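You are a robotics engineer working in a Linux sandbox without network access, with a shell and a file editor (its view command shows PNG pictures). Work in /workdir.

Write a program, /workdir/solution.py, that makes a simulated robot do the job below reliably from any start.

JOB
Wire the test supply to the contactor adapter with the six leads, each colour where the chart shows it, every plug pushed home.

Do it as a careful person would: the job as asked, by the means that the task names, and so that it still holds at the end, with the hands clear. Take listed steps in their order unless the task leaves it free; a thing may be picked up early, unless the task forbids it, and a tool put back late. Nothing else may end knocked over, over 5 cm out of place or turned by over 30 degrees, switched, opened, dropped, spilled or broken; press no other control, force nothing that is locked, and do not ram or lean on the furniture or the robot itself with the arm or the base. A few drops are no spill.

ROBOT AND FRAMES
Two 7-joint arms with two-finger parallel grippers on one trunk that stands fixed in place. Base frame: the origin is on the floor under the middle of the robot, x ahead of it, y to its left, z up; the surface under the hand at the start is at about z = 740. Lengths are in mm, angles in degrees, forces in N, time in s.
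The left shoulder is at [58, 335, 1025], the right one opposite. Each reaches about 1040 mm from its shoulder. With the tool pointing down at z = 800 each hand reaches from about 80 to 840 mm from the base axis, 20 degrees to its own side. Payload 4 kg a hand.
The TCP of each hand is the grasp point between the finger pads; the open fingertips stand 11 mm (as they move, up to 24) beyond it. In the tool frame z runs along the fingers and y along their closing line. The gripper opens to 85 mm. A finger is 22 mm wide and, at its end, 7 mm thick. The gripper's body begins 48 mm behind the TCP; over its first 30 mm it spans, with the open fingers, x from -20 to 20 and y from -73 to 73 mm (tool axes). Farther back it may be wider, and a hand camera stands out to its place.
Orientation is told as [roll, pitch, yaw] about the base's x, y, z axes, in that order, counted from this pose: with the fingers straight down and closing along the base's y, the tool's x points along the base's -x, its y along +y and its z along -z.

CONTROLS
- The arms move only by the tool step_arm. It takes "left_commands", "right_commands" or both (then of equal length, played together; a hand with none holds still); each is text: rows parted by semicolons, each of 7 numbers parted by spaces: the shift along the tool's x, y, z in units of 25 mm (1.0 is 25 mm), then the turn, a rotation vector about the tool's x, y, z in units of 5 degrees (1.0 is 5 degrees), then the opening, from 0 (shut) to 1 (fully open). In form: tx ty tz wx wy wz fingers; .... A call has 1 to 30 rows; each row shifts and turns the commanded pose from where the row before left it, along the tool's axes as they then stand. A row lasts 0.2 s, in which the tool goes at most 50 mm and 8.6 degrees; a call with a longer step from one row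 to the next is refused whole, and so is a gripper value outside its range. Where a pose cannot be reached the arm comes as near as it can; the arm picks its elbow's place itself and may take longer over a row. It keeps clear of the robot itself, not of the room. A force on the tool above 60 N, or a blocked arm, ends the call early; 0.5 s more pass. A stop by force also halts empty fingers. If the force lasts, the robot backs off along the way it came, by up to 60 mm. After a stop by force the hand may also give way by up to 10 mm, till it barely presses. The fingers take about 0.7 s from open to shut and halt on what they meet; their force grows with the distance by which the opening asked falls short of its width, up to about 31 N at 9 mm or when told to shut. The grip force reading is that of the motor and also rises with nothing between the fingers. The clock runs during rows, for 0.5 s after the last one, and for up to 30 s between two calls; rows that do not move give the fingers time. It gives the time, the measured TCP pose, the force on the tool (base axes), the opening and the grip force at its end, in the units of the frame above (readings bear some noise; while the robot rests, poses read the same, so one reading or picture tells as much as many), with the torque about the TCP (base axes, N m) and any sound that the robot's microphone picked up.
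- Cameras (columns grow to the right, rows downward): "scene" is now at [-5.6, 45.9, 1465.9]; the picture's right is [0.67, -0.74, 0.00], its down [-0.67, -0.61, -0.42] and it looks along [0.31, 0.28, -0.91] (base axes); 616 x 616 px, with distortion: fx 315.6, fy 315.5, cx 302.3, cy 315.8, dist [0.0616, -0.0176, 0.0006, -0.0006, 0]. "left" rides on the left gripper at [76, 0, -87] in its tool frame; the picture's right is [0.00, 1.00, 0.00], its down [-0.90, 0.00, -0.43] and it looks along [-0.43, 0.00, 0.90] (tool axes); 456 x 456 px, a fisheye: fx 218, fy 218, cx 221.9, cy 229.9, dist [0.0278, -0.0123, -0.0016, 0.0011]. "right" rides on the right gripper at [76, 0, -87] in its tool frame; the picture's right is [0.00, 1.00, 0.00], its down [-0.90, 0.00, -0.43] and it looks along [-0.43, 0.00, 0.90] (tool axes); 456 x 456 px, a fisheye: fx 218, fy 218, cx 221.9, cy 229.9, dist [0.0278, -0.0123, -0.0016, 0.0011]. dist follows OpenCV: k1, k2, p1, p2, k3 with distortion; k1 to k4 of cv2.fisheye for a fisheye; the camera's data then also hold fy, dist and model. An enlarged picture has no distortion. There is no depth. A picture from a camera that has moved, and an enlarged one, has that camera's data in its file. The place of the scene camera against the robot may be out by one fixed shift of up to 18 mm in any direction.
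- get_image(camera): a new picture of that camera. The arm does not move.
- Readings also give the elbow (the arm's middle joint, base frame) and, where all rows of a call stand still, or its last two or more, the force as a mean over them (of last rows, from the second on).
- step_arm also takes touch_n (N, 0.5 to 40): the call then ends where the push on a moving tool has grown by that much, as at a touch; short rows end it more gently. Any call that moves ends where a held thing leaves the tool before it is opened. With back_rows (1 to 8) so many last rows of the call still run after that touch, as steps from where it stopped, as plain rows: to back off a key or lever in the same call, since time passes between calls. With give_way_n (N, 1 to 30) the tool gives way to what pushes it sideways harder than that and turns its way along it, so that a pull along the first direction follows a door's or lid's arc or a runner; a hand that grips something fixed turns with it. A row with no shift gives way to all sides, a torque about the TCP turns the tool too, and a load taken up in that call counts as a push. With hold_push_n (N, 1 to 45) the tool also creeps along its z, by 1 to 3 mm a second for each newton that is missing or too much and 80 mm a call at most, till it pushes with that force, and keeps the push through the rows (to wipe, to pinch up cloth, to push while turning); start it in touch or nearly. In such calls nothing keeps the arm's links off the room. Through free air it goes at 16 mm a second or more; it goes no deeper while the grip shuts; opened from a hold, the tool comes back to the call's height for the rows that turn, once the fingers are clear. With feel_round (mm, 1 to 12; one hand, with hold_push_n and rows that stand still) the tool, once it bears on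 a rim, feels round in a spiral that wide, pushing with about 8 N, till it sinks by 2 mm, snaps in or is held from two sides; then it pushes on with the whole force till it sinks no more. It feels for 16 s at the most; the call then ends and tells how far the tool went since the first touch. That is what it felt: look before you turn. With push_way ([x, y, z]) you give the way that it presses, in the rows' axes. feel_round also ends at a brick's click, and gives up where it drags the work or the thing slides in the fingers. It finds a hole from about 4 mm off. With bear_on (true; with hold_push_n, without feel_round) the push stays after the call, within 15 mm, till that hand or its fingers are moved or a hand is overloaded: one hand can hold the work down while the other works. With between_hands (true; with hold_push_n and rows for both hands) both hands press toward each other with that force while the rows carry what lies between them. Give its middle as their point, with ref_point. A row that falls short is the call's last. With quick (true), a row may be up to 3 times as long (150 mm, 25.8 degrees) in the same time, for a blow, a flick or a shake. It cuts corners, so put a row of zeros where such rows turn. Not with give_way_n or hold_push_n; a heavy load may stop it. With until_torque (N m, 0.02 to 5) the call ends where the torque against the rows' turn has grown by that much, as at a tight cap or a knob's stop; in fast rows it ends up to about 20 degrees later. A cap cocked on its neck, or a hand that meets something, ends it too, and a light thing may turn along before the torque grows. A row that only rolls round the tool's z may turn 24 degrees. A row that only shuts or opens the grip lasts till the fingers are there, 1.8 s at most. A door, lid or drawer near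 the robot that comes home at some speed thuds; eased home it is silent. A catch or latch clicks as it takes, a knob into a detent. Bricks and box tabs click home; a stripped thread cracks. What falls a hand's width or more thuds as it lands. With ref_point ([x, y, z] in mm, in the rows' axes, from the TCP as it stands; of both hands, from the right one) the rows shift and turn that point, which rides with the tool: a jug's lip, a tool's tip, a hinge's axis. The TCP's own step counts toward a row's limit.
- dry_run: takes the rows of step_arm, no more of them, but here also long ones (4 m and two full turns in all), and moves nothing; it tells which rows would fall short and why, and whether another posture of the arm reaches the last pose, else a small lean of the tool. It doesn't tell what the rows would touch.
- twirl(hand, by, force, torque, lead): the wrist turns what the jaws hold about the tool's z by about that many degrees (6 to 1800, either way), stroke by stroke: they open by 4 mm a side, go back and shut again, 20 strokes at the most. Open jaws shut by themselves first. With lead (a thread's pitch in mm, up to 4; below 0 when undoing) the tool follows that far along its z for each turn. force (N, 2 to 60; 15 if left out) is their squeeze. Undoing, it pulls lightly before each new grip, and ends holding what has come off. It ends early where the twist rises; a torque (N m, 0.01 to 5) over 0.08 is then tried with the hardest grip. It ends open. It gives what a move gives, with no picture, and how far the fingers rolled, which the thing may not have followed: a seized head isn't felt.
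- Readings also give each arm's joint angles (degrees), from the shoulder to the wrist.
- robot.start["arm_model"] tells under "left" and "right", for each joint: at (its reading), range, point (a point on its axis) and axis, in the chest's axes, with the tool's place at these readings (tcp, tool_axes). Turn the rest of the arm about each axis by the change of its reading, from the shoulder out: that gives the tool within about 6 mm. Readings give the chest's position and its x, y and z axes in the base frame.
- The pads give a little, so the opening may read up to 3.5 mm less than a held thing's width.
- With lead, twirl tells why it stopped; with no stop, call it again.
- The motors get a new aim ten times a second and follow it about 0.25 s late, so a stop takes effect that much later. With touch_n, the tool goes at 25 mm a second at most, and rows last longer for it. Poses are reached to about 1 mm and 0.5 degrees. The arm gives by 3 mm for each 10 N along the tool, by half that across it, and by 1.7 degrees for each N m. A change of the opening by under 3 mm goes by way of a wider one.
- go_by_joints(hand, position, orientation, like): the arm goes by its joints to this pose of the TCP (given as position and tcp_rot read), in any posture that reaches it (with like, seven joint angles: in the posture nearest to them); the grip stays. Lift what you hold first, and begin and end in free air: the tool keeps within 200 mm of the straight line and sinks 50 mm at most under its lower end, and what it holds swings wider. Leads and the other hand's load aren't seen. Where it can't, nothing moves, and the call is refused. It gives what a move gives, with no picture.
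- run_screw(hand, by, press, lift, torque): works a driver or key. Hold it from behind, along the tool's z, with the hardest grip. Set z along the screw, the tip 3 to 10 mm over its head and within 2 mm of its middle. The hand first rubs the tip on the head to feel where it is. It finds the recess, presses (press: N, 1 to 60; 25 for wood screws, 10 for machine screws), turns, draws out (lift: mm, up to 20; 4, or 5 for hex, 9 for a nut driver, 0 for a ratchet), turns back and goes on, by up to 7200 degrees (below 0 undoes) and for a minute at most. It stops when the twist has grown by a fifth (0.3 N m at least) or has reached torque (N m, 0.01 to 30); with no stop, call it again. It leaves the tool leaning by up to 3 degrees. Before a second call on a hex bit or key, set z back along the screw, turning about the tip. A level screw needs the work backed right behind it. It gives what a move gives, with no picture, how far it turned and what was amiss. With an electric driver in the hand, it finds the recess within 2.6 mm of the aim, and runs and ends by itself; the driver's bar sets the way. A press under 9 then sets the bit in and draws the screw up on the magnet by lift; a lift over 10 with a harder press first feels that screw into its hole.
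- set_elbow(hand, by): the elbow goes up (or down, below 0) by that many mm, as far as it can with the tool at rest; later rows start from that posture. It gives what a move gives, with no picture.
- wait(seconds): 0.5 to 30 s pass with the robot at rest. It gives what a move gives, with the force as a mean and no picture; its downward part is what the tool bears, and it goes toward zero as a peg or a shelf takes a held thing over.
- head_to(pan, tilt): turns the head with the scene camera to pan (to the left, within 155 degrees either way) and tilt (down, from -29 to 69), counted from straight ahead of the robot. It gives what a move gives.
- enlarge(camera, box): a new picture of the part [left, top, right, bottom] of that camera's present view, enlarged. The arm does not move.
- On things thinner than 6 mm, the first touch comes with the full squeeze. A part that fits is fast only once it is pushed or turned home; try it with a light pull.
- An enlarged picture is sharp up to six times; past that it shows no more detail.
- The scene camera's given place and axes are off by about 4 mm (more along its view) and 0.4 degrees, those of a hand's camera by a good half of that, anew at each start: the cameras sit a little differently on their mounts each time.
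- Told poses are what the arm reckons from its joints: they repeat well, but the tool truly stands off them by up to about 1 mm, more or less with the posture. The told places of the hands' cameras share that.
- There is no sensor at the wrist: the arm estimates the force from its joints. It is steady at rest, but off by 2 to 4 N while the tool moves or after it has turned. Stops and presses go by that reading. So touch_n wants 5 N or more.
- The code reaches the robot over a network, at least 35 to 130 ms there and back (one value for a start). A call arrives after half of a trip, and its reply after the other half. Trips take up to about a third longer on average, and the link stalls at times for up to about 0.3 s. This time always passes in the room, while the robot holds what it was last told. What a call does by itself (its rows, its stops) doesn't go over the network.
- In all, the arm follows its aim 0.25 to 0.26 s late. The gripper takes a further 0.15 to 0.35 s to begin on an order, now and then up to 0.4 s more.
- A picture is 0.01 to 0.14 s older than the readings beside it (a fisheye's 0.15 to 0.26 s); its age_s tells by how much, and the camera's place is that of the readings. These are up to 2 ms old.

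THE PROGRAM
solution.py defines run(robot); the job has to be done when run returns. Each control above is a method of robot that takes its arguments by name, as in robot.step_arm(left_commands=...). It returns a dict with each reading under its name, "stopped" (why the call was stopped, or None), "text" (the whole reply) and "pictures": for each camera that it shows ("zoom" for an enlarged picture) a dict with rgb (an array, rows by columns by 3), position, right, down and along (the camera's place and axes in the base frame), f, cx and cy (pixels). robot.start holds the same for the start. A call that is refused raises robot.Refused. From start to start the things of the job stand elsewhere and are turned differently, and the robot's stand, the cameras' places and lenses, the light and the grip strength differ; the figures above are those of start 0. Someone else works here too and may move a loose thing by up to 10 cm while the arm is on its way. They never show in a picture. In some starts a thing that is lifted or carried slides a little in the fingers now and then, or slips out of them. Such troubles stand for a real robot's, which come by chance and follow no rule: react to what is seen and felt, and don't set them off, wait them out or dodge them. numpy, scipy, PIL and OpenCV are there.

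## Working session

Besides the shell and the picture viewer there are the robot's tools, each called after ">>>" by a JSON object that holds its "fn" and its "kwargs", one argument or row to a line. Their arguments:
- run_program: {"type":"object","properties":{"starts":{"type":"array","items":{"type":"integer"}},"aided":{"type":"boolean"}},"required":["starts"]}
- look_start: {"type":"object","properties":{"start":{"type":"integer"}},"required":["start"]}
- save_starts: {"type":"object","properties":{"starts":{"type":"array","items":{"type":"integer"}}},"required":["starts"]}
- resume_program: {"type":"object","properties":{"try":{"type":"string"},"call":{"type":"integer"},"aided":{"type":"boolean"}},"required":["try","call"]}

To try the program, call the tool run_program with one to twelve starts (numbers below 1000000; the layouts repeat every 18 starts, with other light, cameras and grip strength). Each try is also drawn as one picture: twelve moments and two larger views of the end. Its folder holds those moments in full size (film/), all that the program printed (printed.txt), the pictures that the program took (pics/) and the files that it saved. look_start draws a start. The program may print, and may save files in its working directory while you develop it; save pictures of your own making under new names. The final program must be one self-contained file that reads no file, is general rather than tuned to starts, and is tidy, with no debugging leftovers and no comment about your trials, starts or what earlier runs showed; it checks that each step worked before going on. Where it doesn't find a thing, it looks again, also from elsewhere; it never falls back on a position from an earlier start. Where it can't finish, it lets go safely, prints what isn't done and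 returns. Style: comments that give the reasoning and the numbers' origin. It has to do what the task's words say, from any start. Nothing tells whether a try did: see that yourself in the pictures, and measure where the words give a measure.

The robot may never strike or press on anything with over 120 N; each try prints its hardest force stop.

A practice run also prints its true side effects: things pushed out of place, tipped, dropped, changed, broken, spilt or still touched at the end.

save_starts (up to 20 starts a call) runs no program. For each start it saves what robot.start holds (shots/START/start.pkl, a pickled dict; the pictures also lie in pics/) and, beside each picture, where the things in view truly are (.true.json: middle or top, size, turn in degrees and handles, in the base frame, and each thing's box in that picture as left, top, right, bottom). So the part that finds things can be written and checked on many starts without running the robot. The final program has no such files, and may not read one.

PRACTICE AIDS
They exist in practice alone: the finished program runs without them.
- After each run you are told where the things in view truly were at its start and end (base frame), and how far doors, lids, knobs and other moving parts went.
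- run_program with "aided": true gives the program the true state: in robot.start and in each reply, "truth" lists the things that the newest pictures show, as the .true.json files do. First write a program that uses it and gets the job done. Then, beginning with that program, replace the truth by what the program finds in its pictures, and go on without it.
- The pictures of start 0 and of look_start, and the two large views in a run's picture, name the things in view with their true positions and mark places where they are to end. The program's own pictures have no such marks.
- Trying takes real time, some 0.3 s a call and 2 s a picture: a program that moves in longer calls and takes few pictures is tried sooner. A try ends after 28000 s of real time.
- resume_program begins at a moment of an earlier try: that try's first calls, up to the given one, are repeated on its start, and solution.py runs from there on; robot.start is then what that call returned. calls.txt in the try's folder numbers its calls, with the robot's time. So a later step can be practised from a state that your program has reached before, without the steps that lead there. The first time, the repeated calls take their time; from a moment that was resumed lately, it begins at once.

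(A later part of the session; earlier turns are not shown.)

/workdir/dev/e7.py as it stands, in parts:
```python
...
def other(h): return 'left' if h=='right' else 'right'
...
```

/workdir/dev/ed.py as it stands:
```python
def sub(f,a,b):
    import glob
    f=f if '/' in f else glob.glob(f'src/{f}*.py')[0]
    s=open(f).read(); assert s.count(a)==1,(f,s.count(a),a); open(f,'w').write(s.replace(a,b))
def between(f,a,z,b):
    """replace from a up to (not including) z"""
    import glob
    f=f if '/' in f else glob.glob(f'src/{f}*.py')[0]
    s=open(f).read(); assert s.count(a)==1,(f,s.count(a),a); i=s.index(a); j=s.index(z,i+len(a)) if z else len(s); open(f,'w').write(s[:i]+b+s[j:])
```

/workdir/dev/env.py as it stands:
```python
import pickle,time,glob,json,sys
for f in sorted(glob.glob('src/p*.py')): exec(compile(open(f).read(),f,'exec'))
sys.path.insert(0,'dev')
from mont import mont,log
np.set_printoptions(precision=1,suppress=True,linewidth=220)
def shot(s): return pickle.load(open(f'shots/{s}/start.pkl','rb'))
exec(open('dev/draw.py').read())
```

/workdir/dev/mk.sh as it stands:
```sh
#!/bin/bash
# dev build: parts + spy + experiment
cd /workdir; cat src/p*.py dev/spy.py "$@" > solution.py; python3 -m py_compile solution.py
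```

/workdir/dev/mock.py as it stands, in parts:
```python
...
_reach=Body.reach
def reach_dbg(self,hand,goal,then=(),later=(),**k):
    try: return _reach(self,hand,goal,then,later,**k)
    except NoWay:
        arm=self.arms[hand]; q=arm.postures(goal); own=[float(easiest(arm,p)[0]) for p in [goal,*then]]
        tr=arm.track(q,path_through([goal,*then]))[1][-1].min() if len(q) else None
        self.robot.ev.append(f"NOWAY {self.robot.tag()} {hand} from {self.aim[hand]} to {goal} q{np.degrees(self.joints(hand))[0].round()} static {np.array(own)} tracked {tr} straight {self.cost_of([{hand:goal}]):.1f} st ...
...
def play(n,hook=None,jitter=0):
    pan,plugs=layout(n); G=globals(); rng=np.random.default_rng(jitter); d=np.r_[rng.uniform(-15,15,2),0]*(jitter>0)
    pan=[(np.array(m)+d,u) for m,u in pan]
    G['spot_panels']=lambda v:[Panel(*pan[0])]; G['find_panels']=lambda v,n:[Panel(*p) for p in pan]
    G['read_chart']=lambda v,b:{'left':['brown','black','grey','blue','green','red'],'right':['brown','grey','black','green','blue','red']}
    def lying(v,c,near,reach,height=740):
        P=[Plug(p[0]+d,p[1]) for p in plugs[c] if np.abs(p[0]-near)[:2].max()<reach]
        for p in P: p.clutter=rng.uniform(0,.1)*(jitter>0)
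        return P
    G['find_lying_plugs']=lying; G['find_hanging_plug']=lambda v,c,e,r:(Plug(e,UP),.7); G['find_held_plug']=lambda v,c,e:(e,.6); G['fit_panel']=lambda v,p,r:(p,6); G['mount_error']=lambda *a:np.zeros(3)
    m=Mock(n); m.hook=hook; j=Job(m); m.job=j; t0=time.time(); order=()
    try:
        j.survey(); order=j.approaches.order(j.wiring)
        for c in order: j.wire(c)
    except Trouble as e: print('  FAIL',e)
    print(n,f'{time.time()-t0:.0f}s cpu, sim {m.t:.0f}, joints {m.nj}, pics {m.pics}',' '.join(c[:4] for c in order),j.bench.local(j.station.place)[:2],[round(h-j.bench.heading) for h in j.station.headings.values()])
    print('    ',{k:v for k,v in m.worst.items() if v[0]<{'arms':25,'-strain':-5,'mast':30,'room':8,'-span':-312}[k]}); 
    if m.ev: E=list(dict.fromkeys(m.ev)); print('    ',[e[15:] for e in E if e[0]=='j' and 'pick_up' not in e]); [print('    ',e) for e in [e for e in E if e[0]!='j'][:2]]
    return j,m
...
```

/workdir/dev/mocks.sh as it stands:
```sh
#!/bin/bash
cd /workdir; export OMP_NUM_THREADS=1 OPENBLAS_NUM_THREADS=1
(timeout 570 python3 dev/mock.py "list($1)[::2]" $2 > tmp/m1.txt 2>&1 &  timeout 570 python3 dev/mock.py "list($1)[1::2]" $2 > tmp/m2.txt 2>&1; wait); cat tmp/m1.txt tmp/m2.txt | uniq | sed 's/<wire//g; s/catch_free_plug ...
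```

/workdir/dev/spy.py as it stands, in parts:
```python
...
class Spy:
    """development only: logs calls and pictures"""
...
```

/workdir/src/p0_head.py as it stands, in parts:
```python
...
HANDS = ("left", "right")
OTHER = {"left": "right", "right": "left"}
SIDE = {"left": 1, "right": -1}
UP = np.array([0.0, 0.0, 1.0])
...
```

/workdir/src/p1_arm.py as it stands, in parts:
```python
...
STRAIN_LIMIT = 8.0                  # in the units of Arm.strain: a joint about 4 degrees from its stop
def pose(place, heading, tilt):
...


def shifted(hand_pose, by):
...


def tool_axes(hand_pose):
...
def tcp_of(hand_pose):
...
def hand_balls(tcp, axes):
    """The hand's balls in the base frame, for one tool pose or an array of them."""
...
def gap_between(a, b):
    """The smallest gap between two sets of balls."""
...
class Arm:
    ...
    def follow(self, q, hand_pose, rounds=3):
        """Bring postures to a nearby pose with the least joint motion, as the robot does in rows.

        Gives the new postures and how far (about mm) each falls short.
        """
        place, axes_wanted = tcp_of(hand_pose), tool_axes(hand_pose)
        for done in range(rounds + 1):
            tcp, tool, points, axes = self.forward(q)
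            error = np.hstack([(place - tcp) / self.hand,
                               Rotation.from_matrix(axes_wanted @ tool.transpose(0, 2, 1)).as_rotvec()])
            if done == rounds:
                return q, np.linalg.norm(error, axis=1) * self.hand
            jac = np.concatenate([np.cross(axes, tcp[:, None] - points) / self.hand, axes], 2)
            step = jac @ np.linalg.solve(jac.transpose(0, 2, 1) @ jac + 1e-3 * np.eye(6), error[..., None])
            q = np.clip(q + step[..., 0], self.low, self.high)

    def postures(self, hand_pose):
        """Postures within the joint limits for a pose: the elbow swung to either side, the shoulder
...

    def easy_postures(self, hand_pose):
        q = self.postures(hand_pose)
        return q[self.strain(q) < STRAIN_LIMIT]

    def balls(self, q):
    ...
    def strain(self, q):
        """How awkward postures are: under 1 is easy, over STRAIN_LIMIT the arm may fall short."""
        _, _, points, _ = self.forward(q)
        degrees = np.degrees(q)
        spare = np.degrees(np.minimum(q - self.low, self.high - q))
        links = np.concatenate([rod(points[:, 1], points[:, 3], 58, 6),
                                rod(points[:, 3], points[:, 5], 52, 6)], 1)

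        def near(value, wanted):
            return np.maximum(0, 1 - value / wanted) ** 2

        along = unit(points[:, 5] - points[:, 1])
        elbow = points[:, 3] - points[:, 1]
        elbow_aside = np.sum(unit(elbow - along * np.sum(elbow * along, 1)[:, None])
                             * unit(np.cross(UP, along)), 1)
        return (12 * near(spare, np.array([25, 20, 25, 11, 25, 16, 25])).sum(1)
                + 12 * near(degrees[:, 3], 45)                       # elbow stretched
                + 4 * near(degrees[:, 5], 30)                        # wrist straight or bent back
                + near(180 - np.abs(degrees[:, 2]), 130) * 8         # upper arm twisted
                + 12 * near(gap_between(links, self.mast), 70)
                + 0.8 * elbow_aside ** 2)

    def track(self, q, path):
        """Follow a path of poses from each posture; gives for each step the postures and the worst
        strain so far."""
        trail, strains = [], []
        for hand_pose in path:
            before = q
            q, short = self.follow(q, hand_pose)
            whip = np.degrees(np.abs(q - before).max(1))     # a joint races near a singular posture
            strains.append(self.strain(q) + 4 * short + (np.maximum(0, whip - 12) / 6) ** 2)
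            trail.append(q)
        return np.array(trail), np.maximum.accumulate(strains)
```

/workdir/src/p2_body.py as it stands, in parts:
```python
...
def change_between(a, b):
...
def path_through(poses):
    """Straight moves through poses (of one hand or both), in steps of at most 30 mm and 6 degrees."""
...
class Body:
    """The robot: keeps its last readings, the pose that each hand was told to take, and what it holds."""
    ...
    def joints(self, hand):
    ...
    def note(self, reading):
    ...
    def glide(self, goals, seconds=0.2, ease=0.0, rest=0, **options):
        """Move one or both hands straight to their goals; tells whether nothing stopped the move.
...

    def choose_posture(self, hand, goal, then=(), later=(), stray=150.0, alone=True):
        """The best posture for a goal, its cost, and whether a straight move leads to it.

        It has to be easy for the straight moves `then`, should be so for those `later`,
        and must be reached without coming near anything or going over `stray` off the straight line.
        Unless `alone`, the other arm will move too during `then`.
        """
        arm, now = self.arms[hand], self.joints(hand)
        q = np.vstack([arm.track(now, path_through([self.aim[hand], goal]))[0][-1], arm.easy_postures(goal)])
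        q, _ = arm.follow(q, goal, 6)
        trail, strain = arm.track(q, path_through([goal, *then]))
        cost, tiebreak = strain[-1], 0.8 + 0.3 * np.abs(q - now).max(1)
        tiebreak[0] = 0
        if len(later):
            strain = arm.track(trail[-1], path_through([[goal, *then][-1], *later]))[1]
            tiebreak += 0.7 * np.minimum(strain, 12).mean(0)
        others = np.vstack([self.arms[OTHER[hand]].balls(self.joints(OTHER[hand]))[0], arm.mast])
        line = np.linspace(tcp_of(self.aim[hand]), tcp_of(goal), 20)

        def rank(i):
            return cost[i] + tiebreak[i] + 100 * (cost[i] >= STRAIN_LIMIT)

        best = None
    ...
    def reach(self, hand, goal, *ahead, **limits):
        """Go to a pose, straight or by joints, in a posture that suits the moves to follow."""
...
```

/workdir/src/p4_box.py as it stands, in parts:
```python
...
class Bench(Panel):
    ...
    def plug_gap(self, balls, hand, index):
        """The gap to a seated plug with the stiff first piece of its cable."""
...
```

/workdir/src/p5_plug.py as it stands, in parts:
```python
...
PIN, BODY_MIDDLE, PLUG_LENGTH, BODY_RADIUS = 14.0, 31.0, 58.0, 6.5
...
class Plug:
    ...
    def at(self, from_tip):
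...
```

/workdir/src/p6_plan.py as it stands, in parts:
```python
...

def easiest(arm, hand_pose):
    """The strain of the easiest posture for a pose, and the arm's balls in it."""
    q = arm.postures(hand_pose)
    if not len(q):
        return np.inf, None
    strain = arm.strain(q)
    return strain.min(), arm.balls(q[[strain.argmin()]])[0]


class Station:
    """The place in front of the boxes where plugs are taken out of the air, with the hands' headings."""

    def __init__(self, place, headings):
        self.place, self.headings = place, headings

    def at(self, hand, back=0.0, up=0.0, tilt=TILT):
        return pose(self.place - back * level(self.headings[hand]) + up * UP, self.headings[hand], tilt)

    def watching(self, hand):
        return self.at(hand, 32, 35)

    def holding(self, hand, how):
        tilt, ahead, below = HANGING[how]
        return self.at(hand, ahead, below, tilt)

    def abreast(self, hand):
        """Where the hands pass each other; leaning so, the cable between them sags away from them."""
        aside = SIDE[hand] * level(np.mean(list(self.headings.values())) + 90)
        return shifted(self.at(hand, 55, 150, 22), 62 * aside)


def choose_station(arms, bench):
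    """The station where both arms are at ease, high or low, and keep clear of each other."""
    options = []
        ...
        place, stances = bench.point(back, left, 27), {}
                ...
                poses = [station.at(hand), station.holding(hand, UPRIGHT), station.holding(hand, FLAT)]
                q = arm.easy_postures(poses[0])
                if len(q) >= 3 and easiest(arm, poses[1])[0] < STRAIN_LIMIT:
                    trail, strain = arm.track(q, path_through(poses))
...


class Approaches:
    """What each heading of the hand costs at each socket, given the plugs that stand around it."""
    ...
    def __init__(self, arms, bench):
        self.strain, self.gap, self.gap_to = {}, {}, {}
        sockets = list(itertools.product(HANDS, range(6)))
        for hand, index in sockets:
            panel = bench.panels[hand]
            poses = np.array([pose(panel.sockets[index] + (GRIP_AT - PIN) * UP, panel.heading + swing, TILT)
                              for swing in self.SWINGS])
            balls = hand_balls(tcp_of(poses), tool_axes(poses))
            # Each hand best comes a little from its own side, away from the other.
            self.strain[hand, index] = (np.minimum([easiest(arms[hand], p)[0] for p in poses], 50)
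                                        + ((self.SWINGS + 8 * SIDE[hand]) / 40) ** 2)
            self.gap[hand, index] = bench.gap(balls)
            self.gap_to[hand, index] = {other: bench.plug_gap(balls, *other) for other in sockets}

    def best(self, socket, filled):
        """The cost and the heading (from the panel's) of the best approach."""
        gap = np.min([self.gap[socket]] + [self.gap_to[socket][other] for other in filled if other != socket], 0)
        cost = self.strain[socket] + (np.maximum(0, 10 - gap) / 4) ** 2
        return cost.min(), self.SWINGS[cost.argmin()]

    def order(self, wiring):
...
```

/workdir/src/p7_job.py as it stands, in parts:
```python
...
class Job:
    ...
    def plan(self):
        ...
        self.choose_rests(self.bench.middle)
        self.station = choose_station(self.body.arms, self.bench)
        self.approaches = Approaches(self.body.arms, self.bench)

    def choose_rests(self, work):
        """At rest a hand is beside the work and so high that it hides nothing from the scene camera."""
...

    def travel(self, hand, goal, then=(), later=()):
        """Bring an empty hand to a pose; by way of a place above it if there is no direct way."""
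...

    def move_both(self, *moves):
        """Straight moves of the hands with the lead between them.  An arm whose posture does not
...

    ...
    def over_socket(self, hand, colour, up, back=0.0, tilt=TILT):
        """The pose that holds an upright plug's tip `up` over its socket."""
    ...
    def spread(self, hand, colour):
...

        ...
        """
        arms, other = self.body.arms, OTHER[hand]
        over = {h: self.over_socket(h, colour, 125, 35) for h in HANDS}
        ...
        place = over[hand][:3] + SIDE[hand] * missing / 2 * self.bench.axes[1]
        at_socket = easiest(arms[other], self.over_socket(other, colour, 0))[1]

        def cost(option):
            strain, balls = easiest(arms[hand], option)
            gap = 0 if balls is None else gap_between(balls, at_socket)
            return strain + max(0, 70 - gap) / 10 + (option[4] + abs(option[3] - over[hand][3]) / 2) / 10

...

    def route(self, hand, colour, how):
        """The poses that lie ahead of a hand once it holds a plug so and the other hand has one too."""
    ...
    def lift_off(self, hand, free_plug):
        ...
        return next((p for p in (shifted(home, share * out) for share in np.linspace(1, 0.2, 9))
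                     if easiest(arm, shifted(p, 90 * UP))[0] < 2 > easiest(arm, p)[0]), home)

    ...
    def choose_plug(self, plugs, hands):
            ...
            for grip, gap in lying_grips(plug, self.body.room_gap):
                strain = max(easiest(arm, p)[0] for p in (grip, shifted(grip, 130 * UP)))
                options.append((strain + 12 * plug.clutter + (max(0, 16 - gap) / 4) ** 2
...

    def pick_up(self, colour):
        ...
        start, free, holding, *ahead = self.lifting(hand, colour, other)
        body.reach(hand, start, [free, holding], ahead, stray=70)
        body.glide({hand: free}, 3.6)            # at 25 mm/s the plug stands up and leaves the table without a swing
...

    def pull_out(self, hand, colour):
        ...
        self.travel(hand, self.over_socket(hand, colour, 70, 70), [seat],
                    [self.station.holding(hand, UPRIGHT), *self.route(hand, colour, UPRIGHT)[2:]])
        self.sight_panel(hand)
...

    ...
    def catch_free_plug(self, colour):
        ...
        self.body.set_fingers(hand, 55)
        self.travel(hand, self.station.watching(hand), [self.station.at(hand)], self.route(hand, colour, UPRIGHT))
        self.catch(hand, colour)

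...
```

```bash
cd /workdir && python3 - <<'EOF'
exec(open('dev/ed.py').read())
sub('p1','''    def easy_postures(self, hand_pose):
        q = self.postures(hand_pose)
        return q[self.strain(q) < STRAIN_LIMIT]
''','''    def easy_postures(self, hand_pose, roll=0):
        """The postures within STRAIN_LIMIT; with roll = 1 or -1, those whose last joint has that sign."""
        q = self.postures(hand_pose)
        return q[(self.strain(q) < STRAIN_LIMIT) & (q[:, 6] * roll >= 0)]

    def easiest(self, hand_pose, roll=0):
        """The mean strain of the three easiest postures for a pose, since the elbow drifts and
        needs leeway, and the arm's balls in the easiest."""
        q = self.easy_postures(hand_pose, roll)
        if len(q) < 3:
            return 50.0, hand_balls(tcp_of(hand_pose), tool_axes(hand_pose))
        strain = self.strain(q)
        return np.sort(strain)[:3].mean(), self.balls(q[[strain.argmin()]])[0]
''')
between('p6','def easiest','class Station','')
sub('p6','def choose_station(arms, bench):','def choose_station(arms, bench, rolls):')
sub('p6','''                q = arm.easy_postures(poses[0])
                if len(q) >= 3 and easiest(arm, poses[1])[0] < STRAIN_LIMIT:''','''                q = arm.easy_postures(poses[0], rolls[hand])
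                if len(q) >= 3 and arm.easiest(poses[1], rolls[hand])[0] < STRAIN_LIMIT:''')
between('p6','''        self.strain, self.gap, self.gap_to = {}, {}, {}''','''    def best(''','''        self.strain, self.gap, self.gap_to = {}, {}, {}
        sockets = list(itertools.product(HANDS, range(6)))
        for hand, index in sockets:
            panel = bench.panels[hand]
            poses = np.array([pose(panel.sockets[index] + (GRIP_AT - PIN) * UP, panel.heading + swing, TILT)
                              for swing in self.SWINGS])
            balls = hand_balls(tcp_of(poses), tool_axes(poses))
            self.gap[hand, index] = bench.gap(balls)
            self.gap_to[hand, index] = {other: bench.plug_gap(balls, *other) for other in sockets}
            for roll in (1, -1):
                # Each hand best comes a little from its own side, away from the other.
                self.strain[hand, index, roll] = ([arms[hand].easiest(shifted(p, 50 * UP), roll)[0] for p in poses]
                                                  + ((self.SWINGS + 8 * SIDE[hand]) / 40) ** 2)
        # The last joint's stops lie where the camera faces the shoulder, which is near all poses with
        # an upright plug.  Each arm keeps to one side of the stops for the whole job.
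        self.rolls = {hand: min((1, -1), key=lambda roll: sum(
            np.minimum(self.strain[hand, index, roll], STRAIN_LIMIT).mean() for index in range(6))) for hand in HANDS}

''')
sub('p6','cost = self.strain[socket] +','cost = self.strain[(*socket, self.rolls[socket[0]])] +')
sub('p7','''        self.station = choose_station(self.body.arms, self.bench)
        self.approaches = Approaches(self.body.arms, self.bench)
''','''        self.approaches = Approaches(self.body.arms, self.bench)
        self.station = choose_station(self.body.arms, self.bench, self.approaches.rolls)
''')
sub('p7','arms, other = self.body.arms, OTHER[hand]','arms, rolls, other = self.body.arms, self.approaches.rolls, OTHER[hand]')
sub('p7','easiest(arms[other], self.over_socket(other, colour, 0))[1]','arms[other].easiest(self.over_socket(other, colour, 0), rolls[other])[1]')
sub('p7','''            strain, balls = easiest(arms[hand], option)
            gap = 0 if balls is None else gap_between(balls, at_socket)
            return strain + max(0, 70 - gap) / 10 + (option[4] + abs(option[3] - over[hand][3]) / 2) / 10''','''            strain, balls = arms[hand].easiest(option, rolls[hand])
            return (strain + max(0, 70 - gap_between(balls, at_socket)) / 10
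                    + (option[4] + abs(option[3] - over[hand][3]) / 2) / 10)''')
sub('p7','easiest(arm, shifted(p, 90 * UP))[0] < 2 > easiest(arm, p)[0]','max(arm.easiest(shifted(p, up * UP), self.approaches.rolls[hand])[0] for up in (0, 90)) < 3')
sub('p7','easiest(arm, p)[0] for p in (grip','arm.easiest(p)[0] for p in (grip')
sub('dev/mock.py','easiest(arm,p)[0]','arm.easiest(p)[0]')
sub('dev/mock.py',"[e for e in E if e[0]!='j'][:2]","[e for e in E if e[0]!='j' and not e.startswith('NOWAY travel<catch')][:2]")
sub('dev/mock.py',"for h in j.station.headings.values()])","for h in j.station.headings.values()],list(j.approaches.rolls.values()))")
EOF
time dev/mocks.sh "range(18)"
```

```text
grey lead: the left arm has no free way to its goal
  FAIL the grey lead could not be wired
0 13s cpu, sim 239, joints 7, pics 55 blac brow grey red gree blue [-110.  -50.] [-60, 45] [-1, 1]
     {}
     [91 connect:black, 79 connect:brown]
     NOWAY connect:grey left from [530.1 435.2 950.    4.   15. ] to [565. 391. 860.   4.  40.] q[  -5.   18.   13.  103.  -10.   45. -161.] static [0.2 0.2] tracked 0.22437653567270627 straight 12.1 strain [12.1]
2 17s cpu, sim 484, joints 12, pics 95 blac grey red brow gree blue [-110.    0.] [-30, 15] [-1, 1]
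     {}
     []
4 18s cpu, sim 487, joints 13, pics 93 blac grey brow red gree blue [-110.    0.] [-30, 15] [-1, 1]
     {}
     []
6 15s cpu, sim 480, joints 13, pics 95 blac grey red brow gree blue [-110.    0.] [-30, 30] [-1, 1]
     {}
     []
8 16s cpu, sim 488, joints 15, pics 94 blac grey brow red gree blue [-110.    0.] [-30, 15] [-1, 1]
     {-strain: (-7.4, mb<take_anew:red)}
     [47 connect:red]
10 16s cpu, sim 475, joints 12, pics 93 blac grey brow red gree blue [-110.    0.] [-30, 30] [-1, 1]
     {}
     []
12 18s cpu, sim 482, joints 15, pics 93 blac grey brow red gree blue [-110.    0.] [-30, 15] [-1, 1]
     {}
     []
black lead: the right arm has no free way to its goal
  FAIL the black lead could not be wired
14 8s cpu, sim 66, joints 5, pics 9 blac grey brow red gree blue [-110.   -0.] [-15, 30] [1, 1]
     {}
     []
     NOWAY mb<take_anew:black right from [ 354.8  -44.  1117.    30.    30. ] to [ 354.8  -44.  1117.    30.    30. ] q[ 98. -11.  37. 107.  25.  58. 141.] static [0.  0.6 2.7] tracked 2.4192191502272404 straight 0.0 strain [0.]
grey lead: the left arm has no free way to its goal
  FAIL the grey lead could not be wired
16 10s cpu, sim 135, joints 9, pics 24 blac grey brow red gree blue [-110.   50.] [-30, 15] [1, 1]
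     {-strain: (-5.1, travel<cfp:black), -span: (-313.8, mb<take_anew:black)}
     [6 mb<take_anew:black, 52 mb<take_anew:black]
     NOWAY mb<take_anew:grey left from [ 384.8   76.  1117.   -30.    30. ] to [ 384.8   76.  1117.   -30.    30. ] q[ -48.  -24.  -58.  105.  -33.   61. -154.] static [0.1 0.7 3.5] tracked 2.9693196280181073 straight 0.7 strain [0.7]
1 15s cpu, sim 479, joints 15, pics 94 blac grey brow red gree blue [-110.  -50.] [-30, 30] [-1, 1]
     {arms: (9.7, withdraw<rest<connect:grey)}
     []
black lead: the left arm has no free way to its goal
  FAIL the black lead could not be wired
3 7s cpu, sim 72, joints 2, pics 25 blac grey red brow gree blue [-110.   -0.] [-60, 45] [-1, 1]
     {}
     []
     NOWAY connect:black left from [521.3 394.8 950.  -18.   15. ] to [556. 381. 860.  -8.  40.] q[  11.   18.   32.  105.  -25.   49. -129.] static [0.1 0.1] tracked 0.15491623329749601 straight 22.5 strain [22.5]
5 17s cpu, sim 485, joints 13, pics 95 blac grey brow red gree blue [-110.   50.] [-30, 15] [-1, 1]
     {}
     []
7 16s cpu, sim 481, joints 12, pics 93 blac grey red brow gree blue [-110.   50.] [-30, 15] [-1, 1]
     {-strain: (-7.5, mb<take_anew:grey)}
     [52 connect:grey]
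9 16s cpu, sim 482, joints 11, pics 95 blac grey brow red gree blue [-110.    0.] [-30, 30] [-1, 1]
     {}
     []
black lead: the right arm has no free way to its goal
  FAIL the black lead could not be wired
11 9s cpu, sim 71, joints 4, pics 12 blac grey brow gree blue red [-110.   -0.] [-15, 30] [1, 1]
     {-strain: (-5.9, mb<take_anew:black), mast: (26.4, mb<take_anew:black)}
     []
     NOWAY mb<carry_over:black right from [521.5  -6.  812.   30.   40. ] to [521.5  -6.  812.   30.   40. ] q[-108.  -50. -125.  123. -127.   38.  -74.] static [0.1 0.2 0. ] tracked 0.9502886402998625 straight 3.8 strain [3.8]
black lead: the right arm has no free way to its goal
  FAIL the black lead could not be wired
13 9s cpu, sim 71, joints 4, pics 12 blac grey brow gree blue red [-110.   -0.] [-15, 30] [1, 1]
     {}
     []
     NOWAY mb<carry_over:black right from [528.5  -2.5 812.   30.   40. ] to [528.5  -2.5 812.   30.   40. ] q[-111.  -49. -130.  121. -128.   34.  -71.] static [0.2 0.2 0. ] tracked 0.931925352819991 straight 3.3 strain [3.3]
15 18s cpu, sim 484, joints 9, pics 93 blac grey red brow gree blue [-110.   50.] [-30, 15] [-1, 1]
     {}
     []
17 16s cpu, sim 485, joints 18, pics 93 blac grey red brow gree blue [-110.    0.] [-15, 30] [-1, 1]
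     {arms: (20.8, plug_in<connect:grey)}
     [26 connect:black, 36 connect:red]
real	2m11.464s
user	4m12.283s
sys	0m1.299s
```

```bash
cd /workdir && cat > dev/e13.py <<'EOF'
def run(robot):
    robot=Spy(robot,False); b=Body(robot); h='left'; arm=b.arms[h]
    def show(t,pred=None):
        r=b.reading; print(t,b.pose(h).round().astype(int),np.round(r[h+'_joint angles']).astype(int),'' if pred is None else np.degrees(pred).round().astype(int),[l[:90] for l in r['text'].split('\n') if not l.startswith(('time','left_','right','chest','head'))],r['time'])
    b.glide({h:pose((420,100,1000),-10,22)}); show('a')
    for hd in (-20,-30,-40,-50,-60,-70,-40,-10):
        g=pose((420,100,1000),hd,22); pred=arm.track(b.joints(h),path_through([b.aim[h],g]))[0][-1,0]
        try: b.glide({h:g},0.6)
        except Trouble as e: print(e)
        show(hd,pred)
    for by in (300,-40,-40,300,-10):
        b.note(robot.set_elbow(hand=h,by=by)); show(('elbow',by,b.reading['left_elbow']))
EOF
dev/mk.sh dev/e13.py
```

```text
(no output)
```

>>> {"fn": "run_program", "kwargs": {
  "starts": [14]
}}

```text
start 14: the program ran to its end; ended at 19 s after 14 calls; force stops 0; side effects: none; picture: runs/016_start14/film.png
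truly, at the start (base frame, mm): red lead middle [275.0, 273.0, 743.0]; red plug middle [381.0, 245.0, 746.0], turned -117.0 degrees; red plug middle [361.0, 205.0, 746.0], turned -117.0 degrees; grey lead middle [291.0, 116.0, 743.0]; grey plug middle [398.0, 140.0, 746.0], turned -89.0 degrees; grey plug middle [399.0, 96.0, 746.0], turned -89.0 degrees; green lead middle [261.0, 36.0, 743.0]; green plug middle [370.0, 51.0, 746.0], turned -93.0 degrees; green plug middle [367.0, 7.0, 746.0], turned -93.0 degrees; brown lead middle [314.0, -72.0, 743.0]; brown plug middle [422.0, -52.0, 746.0], turned -91.0 degrees; brown plug middle [421.0, -96.0, 746.0], turned -91.0 degrees; blue lead middle [317.0, -137.0, 743.0]; blue plug middle [427.0, -135.0, 746.0], turned -100.0 degrees; blue plug middle [419.0, -178.0, 746.0], turned -100.0 degrees; black lead middle [291.0, -297.0, 743.0]
truly, at the end (base frame, mm): red lead middle [275.0, 273.0, 743.0]; red plug middle [381.0, 245.0, 746.0], turned -117.0 degrees; red plug middle [361.0, 205.0, 746.0], turned -117.0 degrees; grey lead middle [291.0, 116.0, 743.0]; grey plug middle [398.0, 140.0, 746.0], turned -89.0 degrees; grey plug middle [399.0, 96.0, 746.0], turned -89.0 degrees; green lead middle [261.0, 36.0, 743.0]; green plug middle [370.0, 51.0, 746.0], turned -93.0 degrees; green plug middle [367.0, 7.0, 746.0], turned -93.0 degrees; brown lead middle [314.0, -72.0, 743.0]; brown plug middle [422.0, -52.0, 746.0], turned -91.0 degrees; brown plug middle [421.0, -96.0, 746.0], turned -91.0 degrees; blue lead middle [317.0, -137.0, 743.0]; blue plug middle [427.0, -135.0, 746.0], turned -100.0 degrees; blue plug middle [419.0, -178.0, 746.0], turned -100.0 degrees; black lead middle [291.0, -297.0, 743.0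]
a [ 420  100 1000  -10   22] [ 16   7 -27 111  21  46 135]  ["left joints allow a turn about the tool's z of: [40.0, -310.0]"] 1.4
-20 [ 420  100 1000  -20   22] [ 12   6 -28 112  15  42 152] [ 11   6 -28 112  14  43 152] ["left joints allow a turn about the tool's z of: [20.0, -330.0]"] 2.6
-30 [ 420  100 1000  -30   22] [  6   5 -29 113   6  41 171] [  6   5 -29 113   6  41 171] ["left joints allow a turn about the tool's z of: [60.0, -350.0]"] 3.7
-40 [ 420  100 1000  -40   22] [-29  12 -68 112  15  42 175] [ -2   6 -35 113   0  41 175] ["left joints allow a turn about the tool's z of: [50.0, -360.0]"] 5.1
-50 [ 420  100 1000  -50   22] [-38  22 -82 111  26  46 175] [-37  20 -80 111  22  45 175] ["left joints allow a turn about the tool's z of: [40.0, -360.0]"] 6.2
-60 [ 420  100 1000  -60   22] [-38  34 -92 109  37  53 175] [-39  32 -90 109  34  52 175] ["left joints allow a turn about the tool's z of: [30.0, -360.0]"] 7.4
-70 [420  99 999 -70  22] [ -36   47 -101  107   47   64  176] [-37  44 -98 107  44  61 175] ["left joints allow a turn about the tool's z of: [20.0, -360.0]"] 8.5
-40 [ 419  100 1000  -40   22] [-35  34 -96 112  49  57 141] [-35  31 -93 112  46  54 145] ["left joints allow a turn about the tool's z of: [50.0, -360.0]"] 9.9
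-10 [ 420  100 1001  -10   22] [-21  21 -80 110  45  57 112] [-21  21 -80 110  45  57 112] ["left joints allow a turn about the tool's z of: [90.0, -310.0]"] 11.2
('elbow', 300, [146.9, 360.0, 1435.1]) [ 420  100 1000  -10   22] [-14  13 -64 110  34  50 123]  ['left hand out of reach, approached as far as the arm can: row 1'] 12.6
('elbow', -40, [233.8, 410.8, 1399.9]) [ 419  100 1000  -10   22] [-22  28 -87 110  52  64 106]  [] 14.2
('elbow', -40, [288.0, 428.1, 1365.1]) [ 420  100 1000  -10   22] [-20  37 -96 110  60  73  98]  [] 15.4
('elbow', 300, [134.9, 349.1, 1438.1]) [ 419  100 1000  -10   22] [ -8  11 -56 110  30  49 126]  ['left hand out of reach, approached as far as the arm can: row 1'] 17.6
('elbow', -10, [154.0, 364.1, 1434.0]) [ 420  100 1000  -10   22] [-15  15 -67 110  35  52 121]  [] 18.7
```

```bash
cd /workdir && python3 - <<'EOF'
exec(open('dev/ed.py').read())
sub('p1','''            step = jac @ np.linalg.solve(jac.transpose(0, 2, 1) @ jac + 1e-3 * np.eye(6), error[..., None])
            q = np.clip(q + step[..., 0], self.low, self.high)
''','''            jac *= free[..., None]               # the other joints make up for one that is at its stop
            step = jac @ np.linalg.solve(jac.transpose(0, 2, 1) @ jac + 1e-3 * np.eye(6), error[..., None])
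            q = np.clip(q + step[..., 0], self.low, self.high)
            free = (q > self.low) & (q < self.high)
''')
sub('p1','place, axes_wanted = tcp_of(hand_pose), tool_axes(hand_pose)','place, axes_wanted, free = tcp_of(hand_pose), tool_axes(hand_pose), np.ones(q.shape)')
sub('p1','12 * near(spare, np.array([25, 20, 25, 11, 25, 16, 25])).sum(1)','near(spare, np.array([25, 20, 25, 11, 25, 16, 25])) @ [12, 12, 12, 12, 12, 12, 1.5]')
sub('p1','near(180 - np.abs(degrees[:, 2]), 130) * 8 ','10 * near(180 - np.abs(degrees[:, 2]), 110)')
sub('p1','(np.maximum(0, whip - 12) / 6) ** 2','(np.maximum(0, whip - 14) / 9) ** 2')
sub('p2','def choose_posture(self, hand, goal, then=(), later=(), stray=150.0, alone=True):','def choose_posture(self, hand, goal, then=(), later=(), roll=0, stray=150.0, alone=True):')
sub('p2','''        cost, tiebreak = strain[-1], 0.8 + 0.3 * np.abs(q - now).max(1)
        tiebreak[0] = 0
''','''        cost, tiebreak = strain[-1], 0.8 + 0.3 * np.abs(q - now).max(1)
        tiebreak[0] = 0
        cost[0] += STRAIN_LIMIT * (q[0, 6] * roll < 0)
''')
sub('p2','arm.easy_postures(goal)','arm.easy_postures(goal, roll)')
between('p7','    def travel(','    def move_both','''    def travel(self, hand, goal, then, later=(), roll=0):
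        """Bring an empty hand to a pose; by way of a place above it if there is no direct way."""
        body = self.body
        try:
            body.reach(hand, goal, then, later, roll)
        except NoWay:
            halfway = change_between(goal, self.rests[hand]) / 2
            vias = [goal + halfway * [1, 1, 1, 0, 1], shifted(goal, 120 * UP), goal + halfway, self.rests[hand]]
            costs = [body.choose_posture(hand, via, [goal, *then], (), roll)[1] for via in vias]
            body.reach(hand, vias[np.argmin(costs)], [goal, *then] if min(costs) < STRAIN_LIMIT else (), later, roll)
            body.reach(hand, goal, then, later, roll)

''')
sub('p7','body.reach(hand, start, [free, holding], ahead, stray=70)','body.reach(hand, start, [free, holding], ahead, self.approaches.rolls[hand], stray=70)')
sub('p7','''[self.station.at(hand)], self.route(hand, colour, UPRIGHT))''','''[self.station.at(hand)], self.route(hand, colour, UPRIGHT),
                    self.approaches.rolls[hand])''')
sub('p7','''*self.route(hand, colour, UPRIGHT)[2:]])''','''*self.route(hand, colour, UPRIGHT)[2:]],
                    self.approaches.rolls[hand])''')
sub('dev/mock.py','''def reach_dbg(self,hand,goal,then=(),later=(),**k):
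    try: return _reach(self,hand,goal,then,later,**k)''','''def reach_dbg(self,hand,goal,then=(),*a,**k):
    try: return _reach(self,hand,goal,then,*a,**k)''')
EOF
time dev/mocks.sh "range(18)"
```

```text
grey lead: the left arm has no free way to its goal
  FAIL the grey lead could not be wired
0 13s cpu, sim 236, joints 6, pics 55 blac brow grey red gree blue [-110.  -50.] [-60, 45] [-1, 1]
     {}
     [91 connect:black]
     NOWAY connect:grey left from [530.1 435.2 950.    4.   15. ] to [565. 391. 860.   4.  40.] q[  -8.   18.    9.  103.   -8.   44. -163.] static [0.2 0.2] tracked 0.22437653567270627 straight 11.3 strain [11.3]
2 18s cpu, sim 484, joints 12, pics 95 blac grey red brow gree blue [-110.    0.] [-30, 15] [-1, 1]
     {}
     []
4 17s cpu, sim 487, joints 13, pics 93 blac grey brow red gree blue [-110.    0.] [-30, 15] [-1, 1]
     {}
     []
6 15s cpu, sim 486, joints 14, pics 95 blac grey red brow gree blue [-110.    0.] [-30, 30] [-1, 1]
     {}
     []
8 16s cpu, sim 485, joints 15, pics 94 blac grey brow red gree blue [-110.    0.] [-30, 15] [-1, 1]
     {-strain: (-7.0, mb<take_anew:red)}
     []
10 16s cpu, sim 478, joints 12, pics 93 blac grey brow red gree blue [-110.    0.] [-30, 30] [-1, 1]
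     {}
     []
12 16s cpu, sim 494, joints 16, pics 93 blac grey brow red gree blue [-110.    0.] [-15, 30] [-1, 1]
     {}
     []
black lead: the right arm has no free way to its goal
  FAIL the black lead could not be wired
14 7s cpu, sim 64, joints 4, pics 9 blac grey brow red gree blue [-110.   50.] [-15, 45] [1, 1]
     {}
     []
     NOWAY mb<take_anew:black right from [ 366.4   -9.1 1117.    45.    30. ] to [ 366.4   -9.1 1117.    45.    30. ] q[123. -14.  62. 104.  24.  55. 157.] static [0.2 0.1 0.2] tracked 1.5675827247146557 straight 0.2 strain [0.2]
black lead: the right arm has no free way to its goal
  FAIL the black lead could not be wired
16 7s cpu, sim 62, joints 4, pics 9 blac grey brow red gree blue [-110.   -0.] [-15, 30] [1, 1]
     {}
     []
     NOWAY mb<take_anew:black right from [ 384.8  -47.  1117.    30.    30. ] to [ 384.8  -47.  1117.    30.    30. ] q[117. -13.  56. 105.  30.  58. 140.] static [0.1 0.1 0.5] tracked 1.4689054095015024 straight 0.1 strain [0.1]
1 15s cpu, sim 484, joints 16, pics 94 blac grey brow red gree blue [-110.  -50.] [-30, 30] [-1, 1]
     {arms: (9.7, withdraw<rest<connect:grey)}
     []
black lead: the left arm has no free way to its goal
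  FAIL the black lead could not be wired
3 7s cpu, sim 74, joints 1, pics 25 blac grey red brow gree blue [-110.   -0.] [-60, 45] [-1, 1]
     {}
     []
     NOWAY connect:black left from [521.3 394.8 950.  -18.   15. ] to [556. 381. 860.  -8.  40.] q[  11.   18.   32.  105.  -25.   49. -129.] static [0.1 0.1] tracked 0.15491623329749601 straight 8.9 strain [8.9]
5 18s cpu, sim 483, joints 13, pics 95 blac grey brow red gree blue [-110.   50.] [-30, 15] [-1, 1]
     {}
     []
7 16s cpu, sim 476, joints 12, pics 93 blac grey red brow gree blue [-110.   50.] [-30, 15] [-1, 1]
     {-strain: (-7.1, mb<take_anew:grey)}
     []
9 15s cpu, sim 481, joints 13, pics 95 blac grey brow red gree blue [-110.    0.] [-30, 30] [-1, 1]
     {}
     []
black lead: the right arm has no free way to its goal
  FAIL the black lead could not be wired
11 7s cpu, sim 26, joints 2, pics 6 blac grey brow gree blue red [-110.   50.] [-15, 30] [1, 1]
     {}
     []
     NOWAY pick_up:black right from [ 520.  -250.   864.1 -180.   -12. ] to [ 487.8 -242.5 1031.5   30.    30. ] q[ 38.  28.  37. 111. -26.  36.  14.] static [0.2 0.  0.1] tracked 2.290505274997793 straight 1.1 strain [1.1]
     NOWAY raise_lead<cfp:black right from [ 520.  -250.   864.1 -180.   -12. ] to [ 520.  -250.   864.1 -180.   -12. ] q[ 38.  28.  37. 111. -26.  36.  14.] static [0.  0.2 0.1] tracked 8.44930763394516 straight 0.1 strain [0.1]
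black lead: the right arm has no free way to its goal
  FAIL the black lead could not be wired
13 9s cpu, sim 65, joints 5, pics 12 blac grey brow gree blue red [-110.   50.] [-15, 30] [1, 1]
     {-strain: (-5.1, mb<take_anew:black), mast: (26.5, mb<take_anew:black), -span: (-313.6, mb<take_anew:black)}
     [16 raise_lead<cfp:black, 14 mb<take_anew:black]
     NOWAY pick_up:black right from [ 527.  -246.   864.1 -180.   -12. ] to [ 494.8 -238.5 1031.5   30.    30. ] q[ 38.  29.  36. 110. -26.  37.  13.] static [0.1 0.  0.1] tracked 2.2762746337798316 straight 0.8 strain [0.8]
     NOWAY mb<carry_over:black right from [528.5  47.5 812.   30.   40. ] to [528.5  47.5 812.   30.   40. ] q[  77.   50.   50.  117. -128.   27.  -79.] static [0.2 0.2 0. ] tracked 0.3452614935640432 straight 1.7 strain [1.7]
15 17s cpu, sim 482, joints 9, pics 93 blac grey red brow gree blue [-110.   50.] [-30, 15] [-1, 1]
     {}
     []
17 14s cpu, sim 488, joints 17, pics 93 blac grey red brow gree blue [-110.    0.] [-15, 30] [-1, 1]
     {arms: (20.8, plug_in<connect:grey)}
     [26 connect:black]
real	2m6.347s
user	4m2.888s
sys	0m1.422s
```

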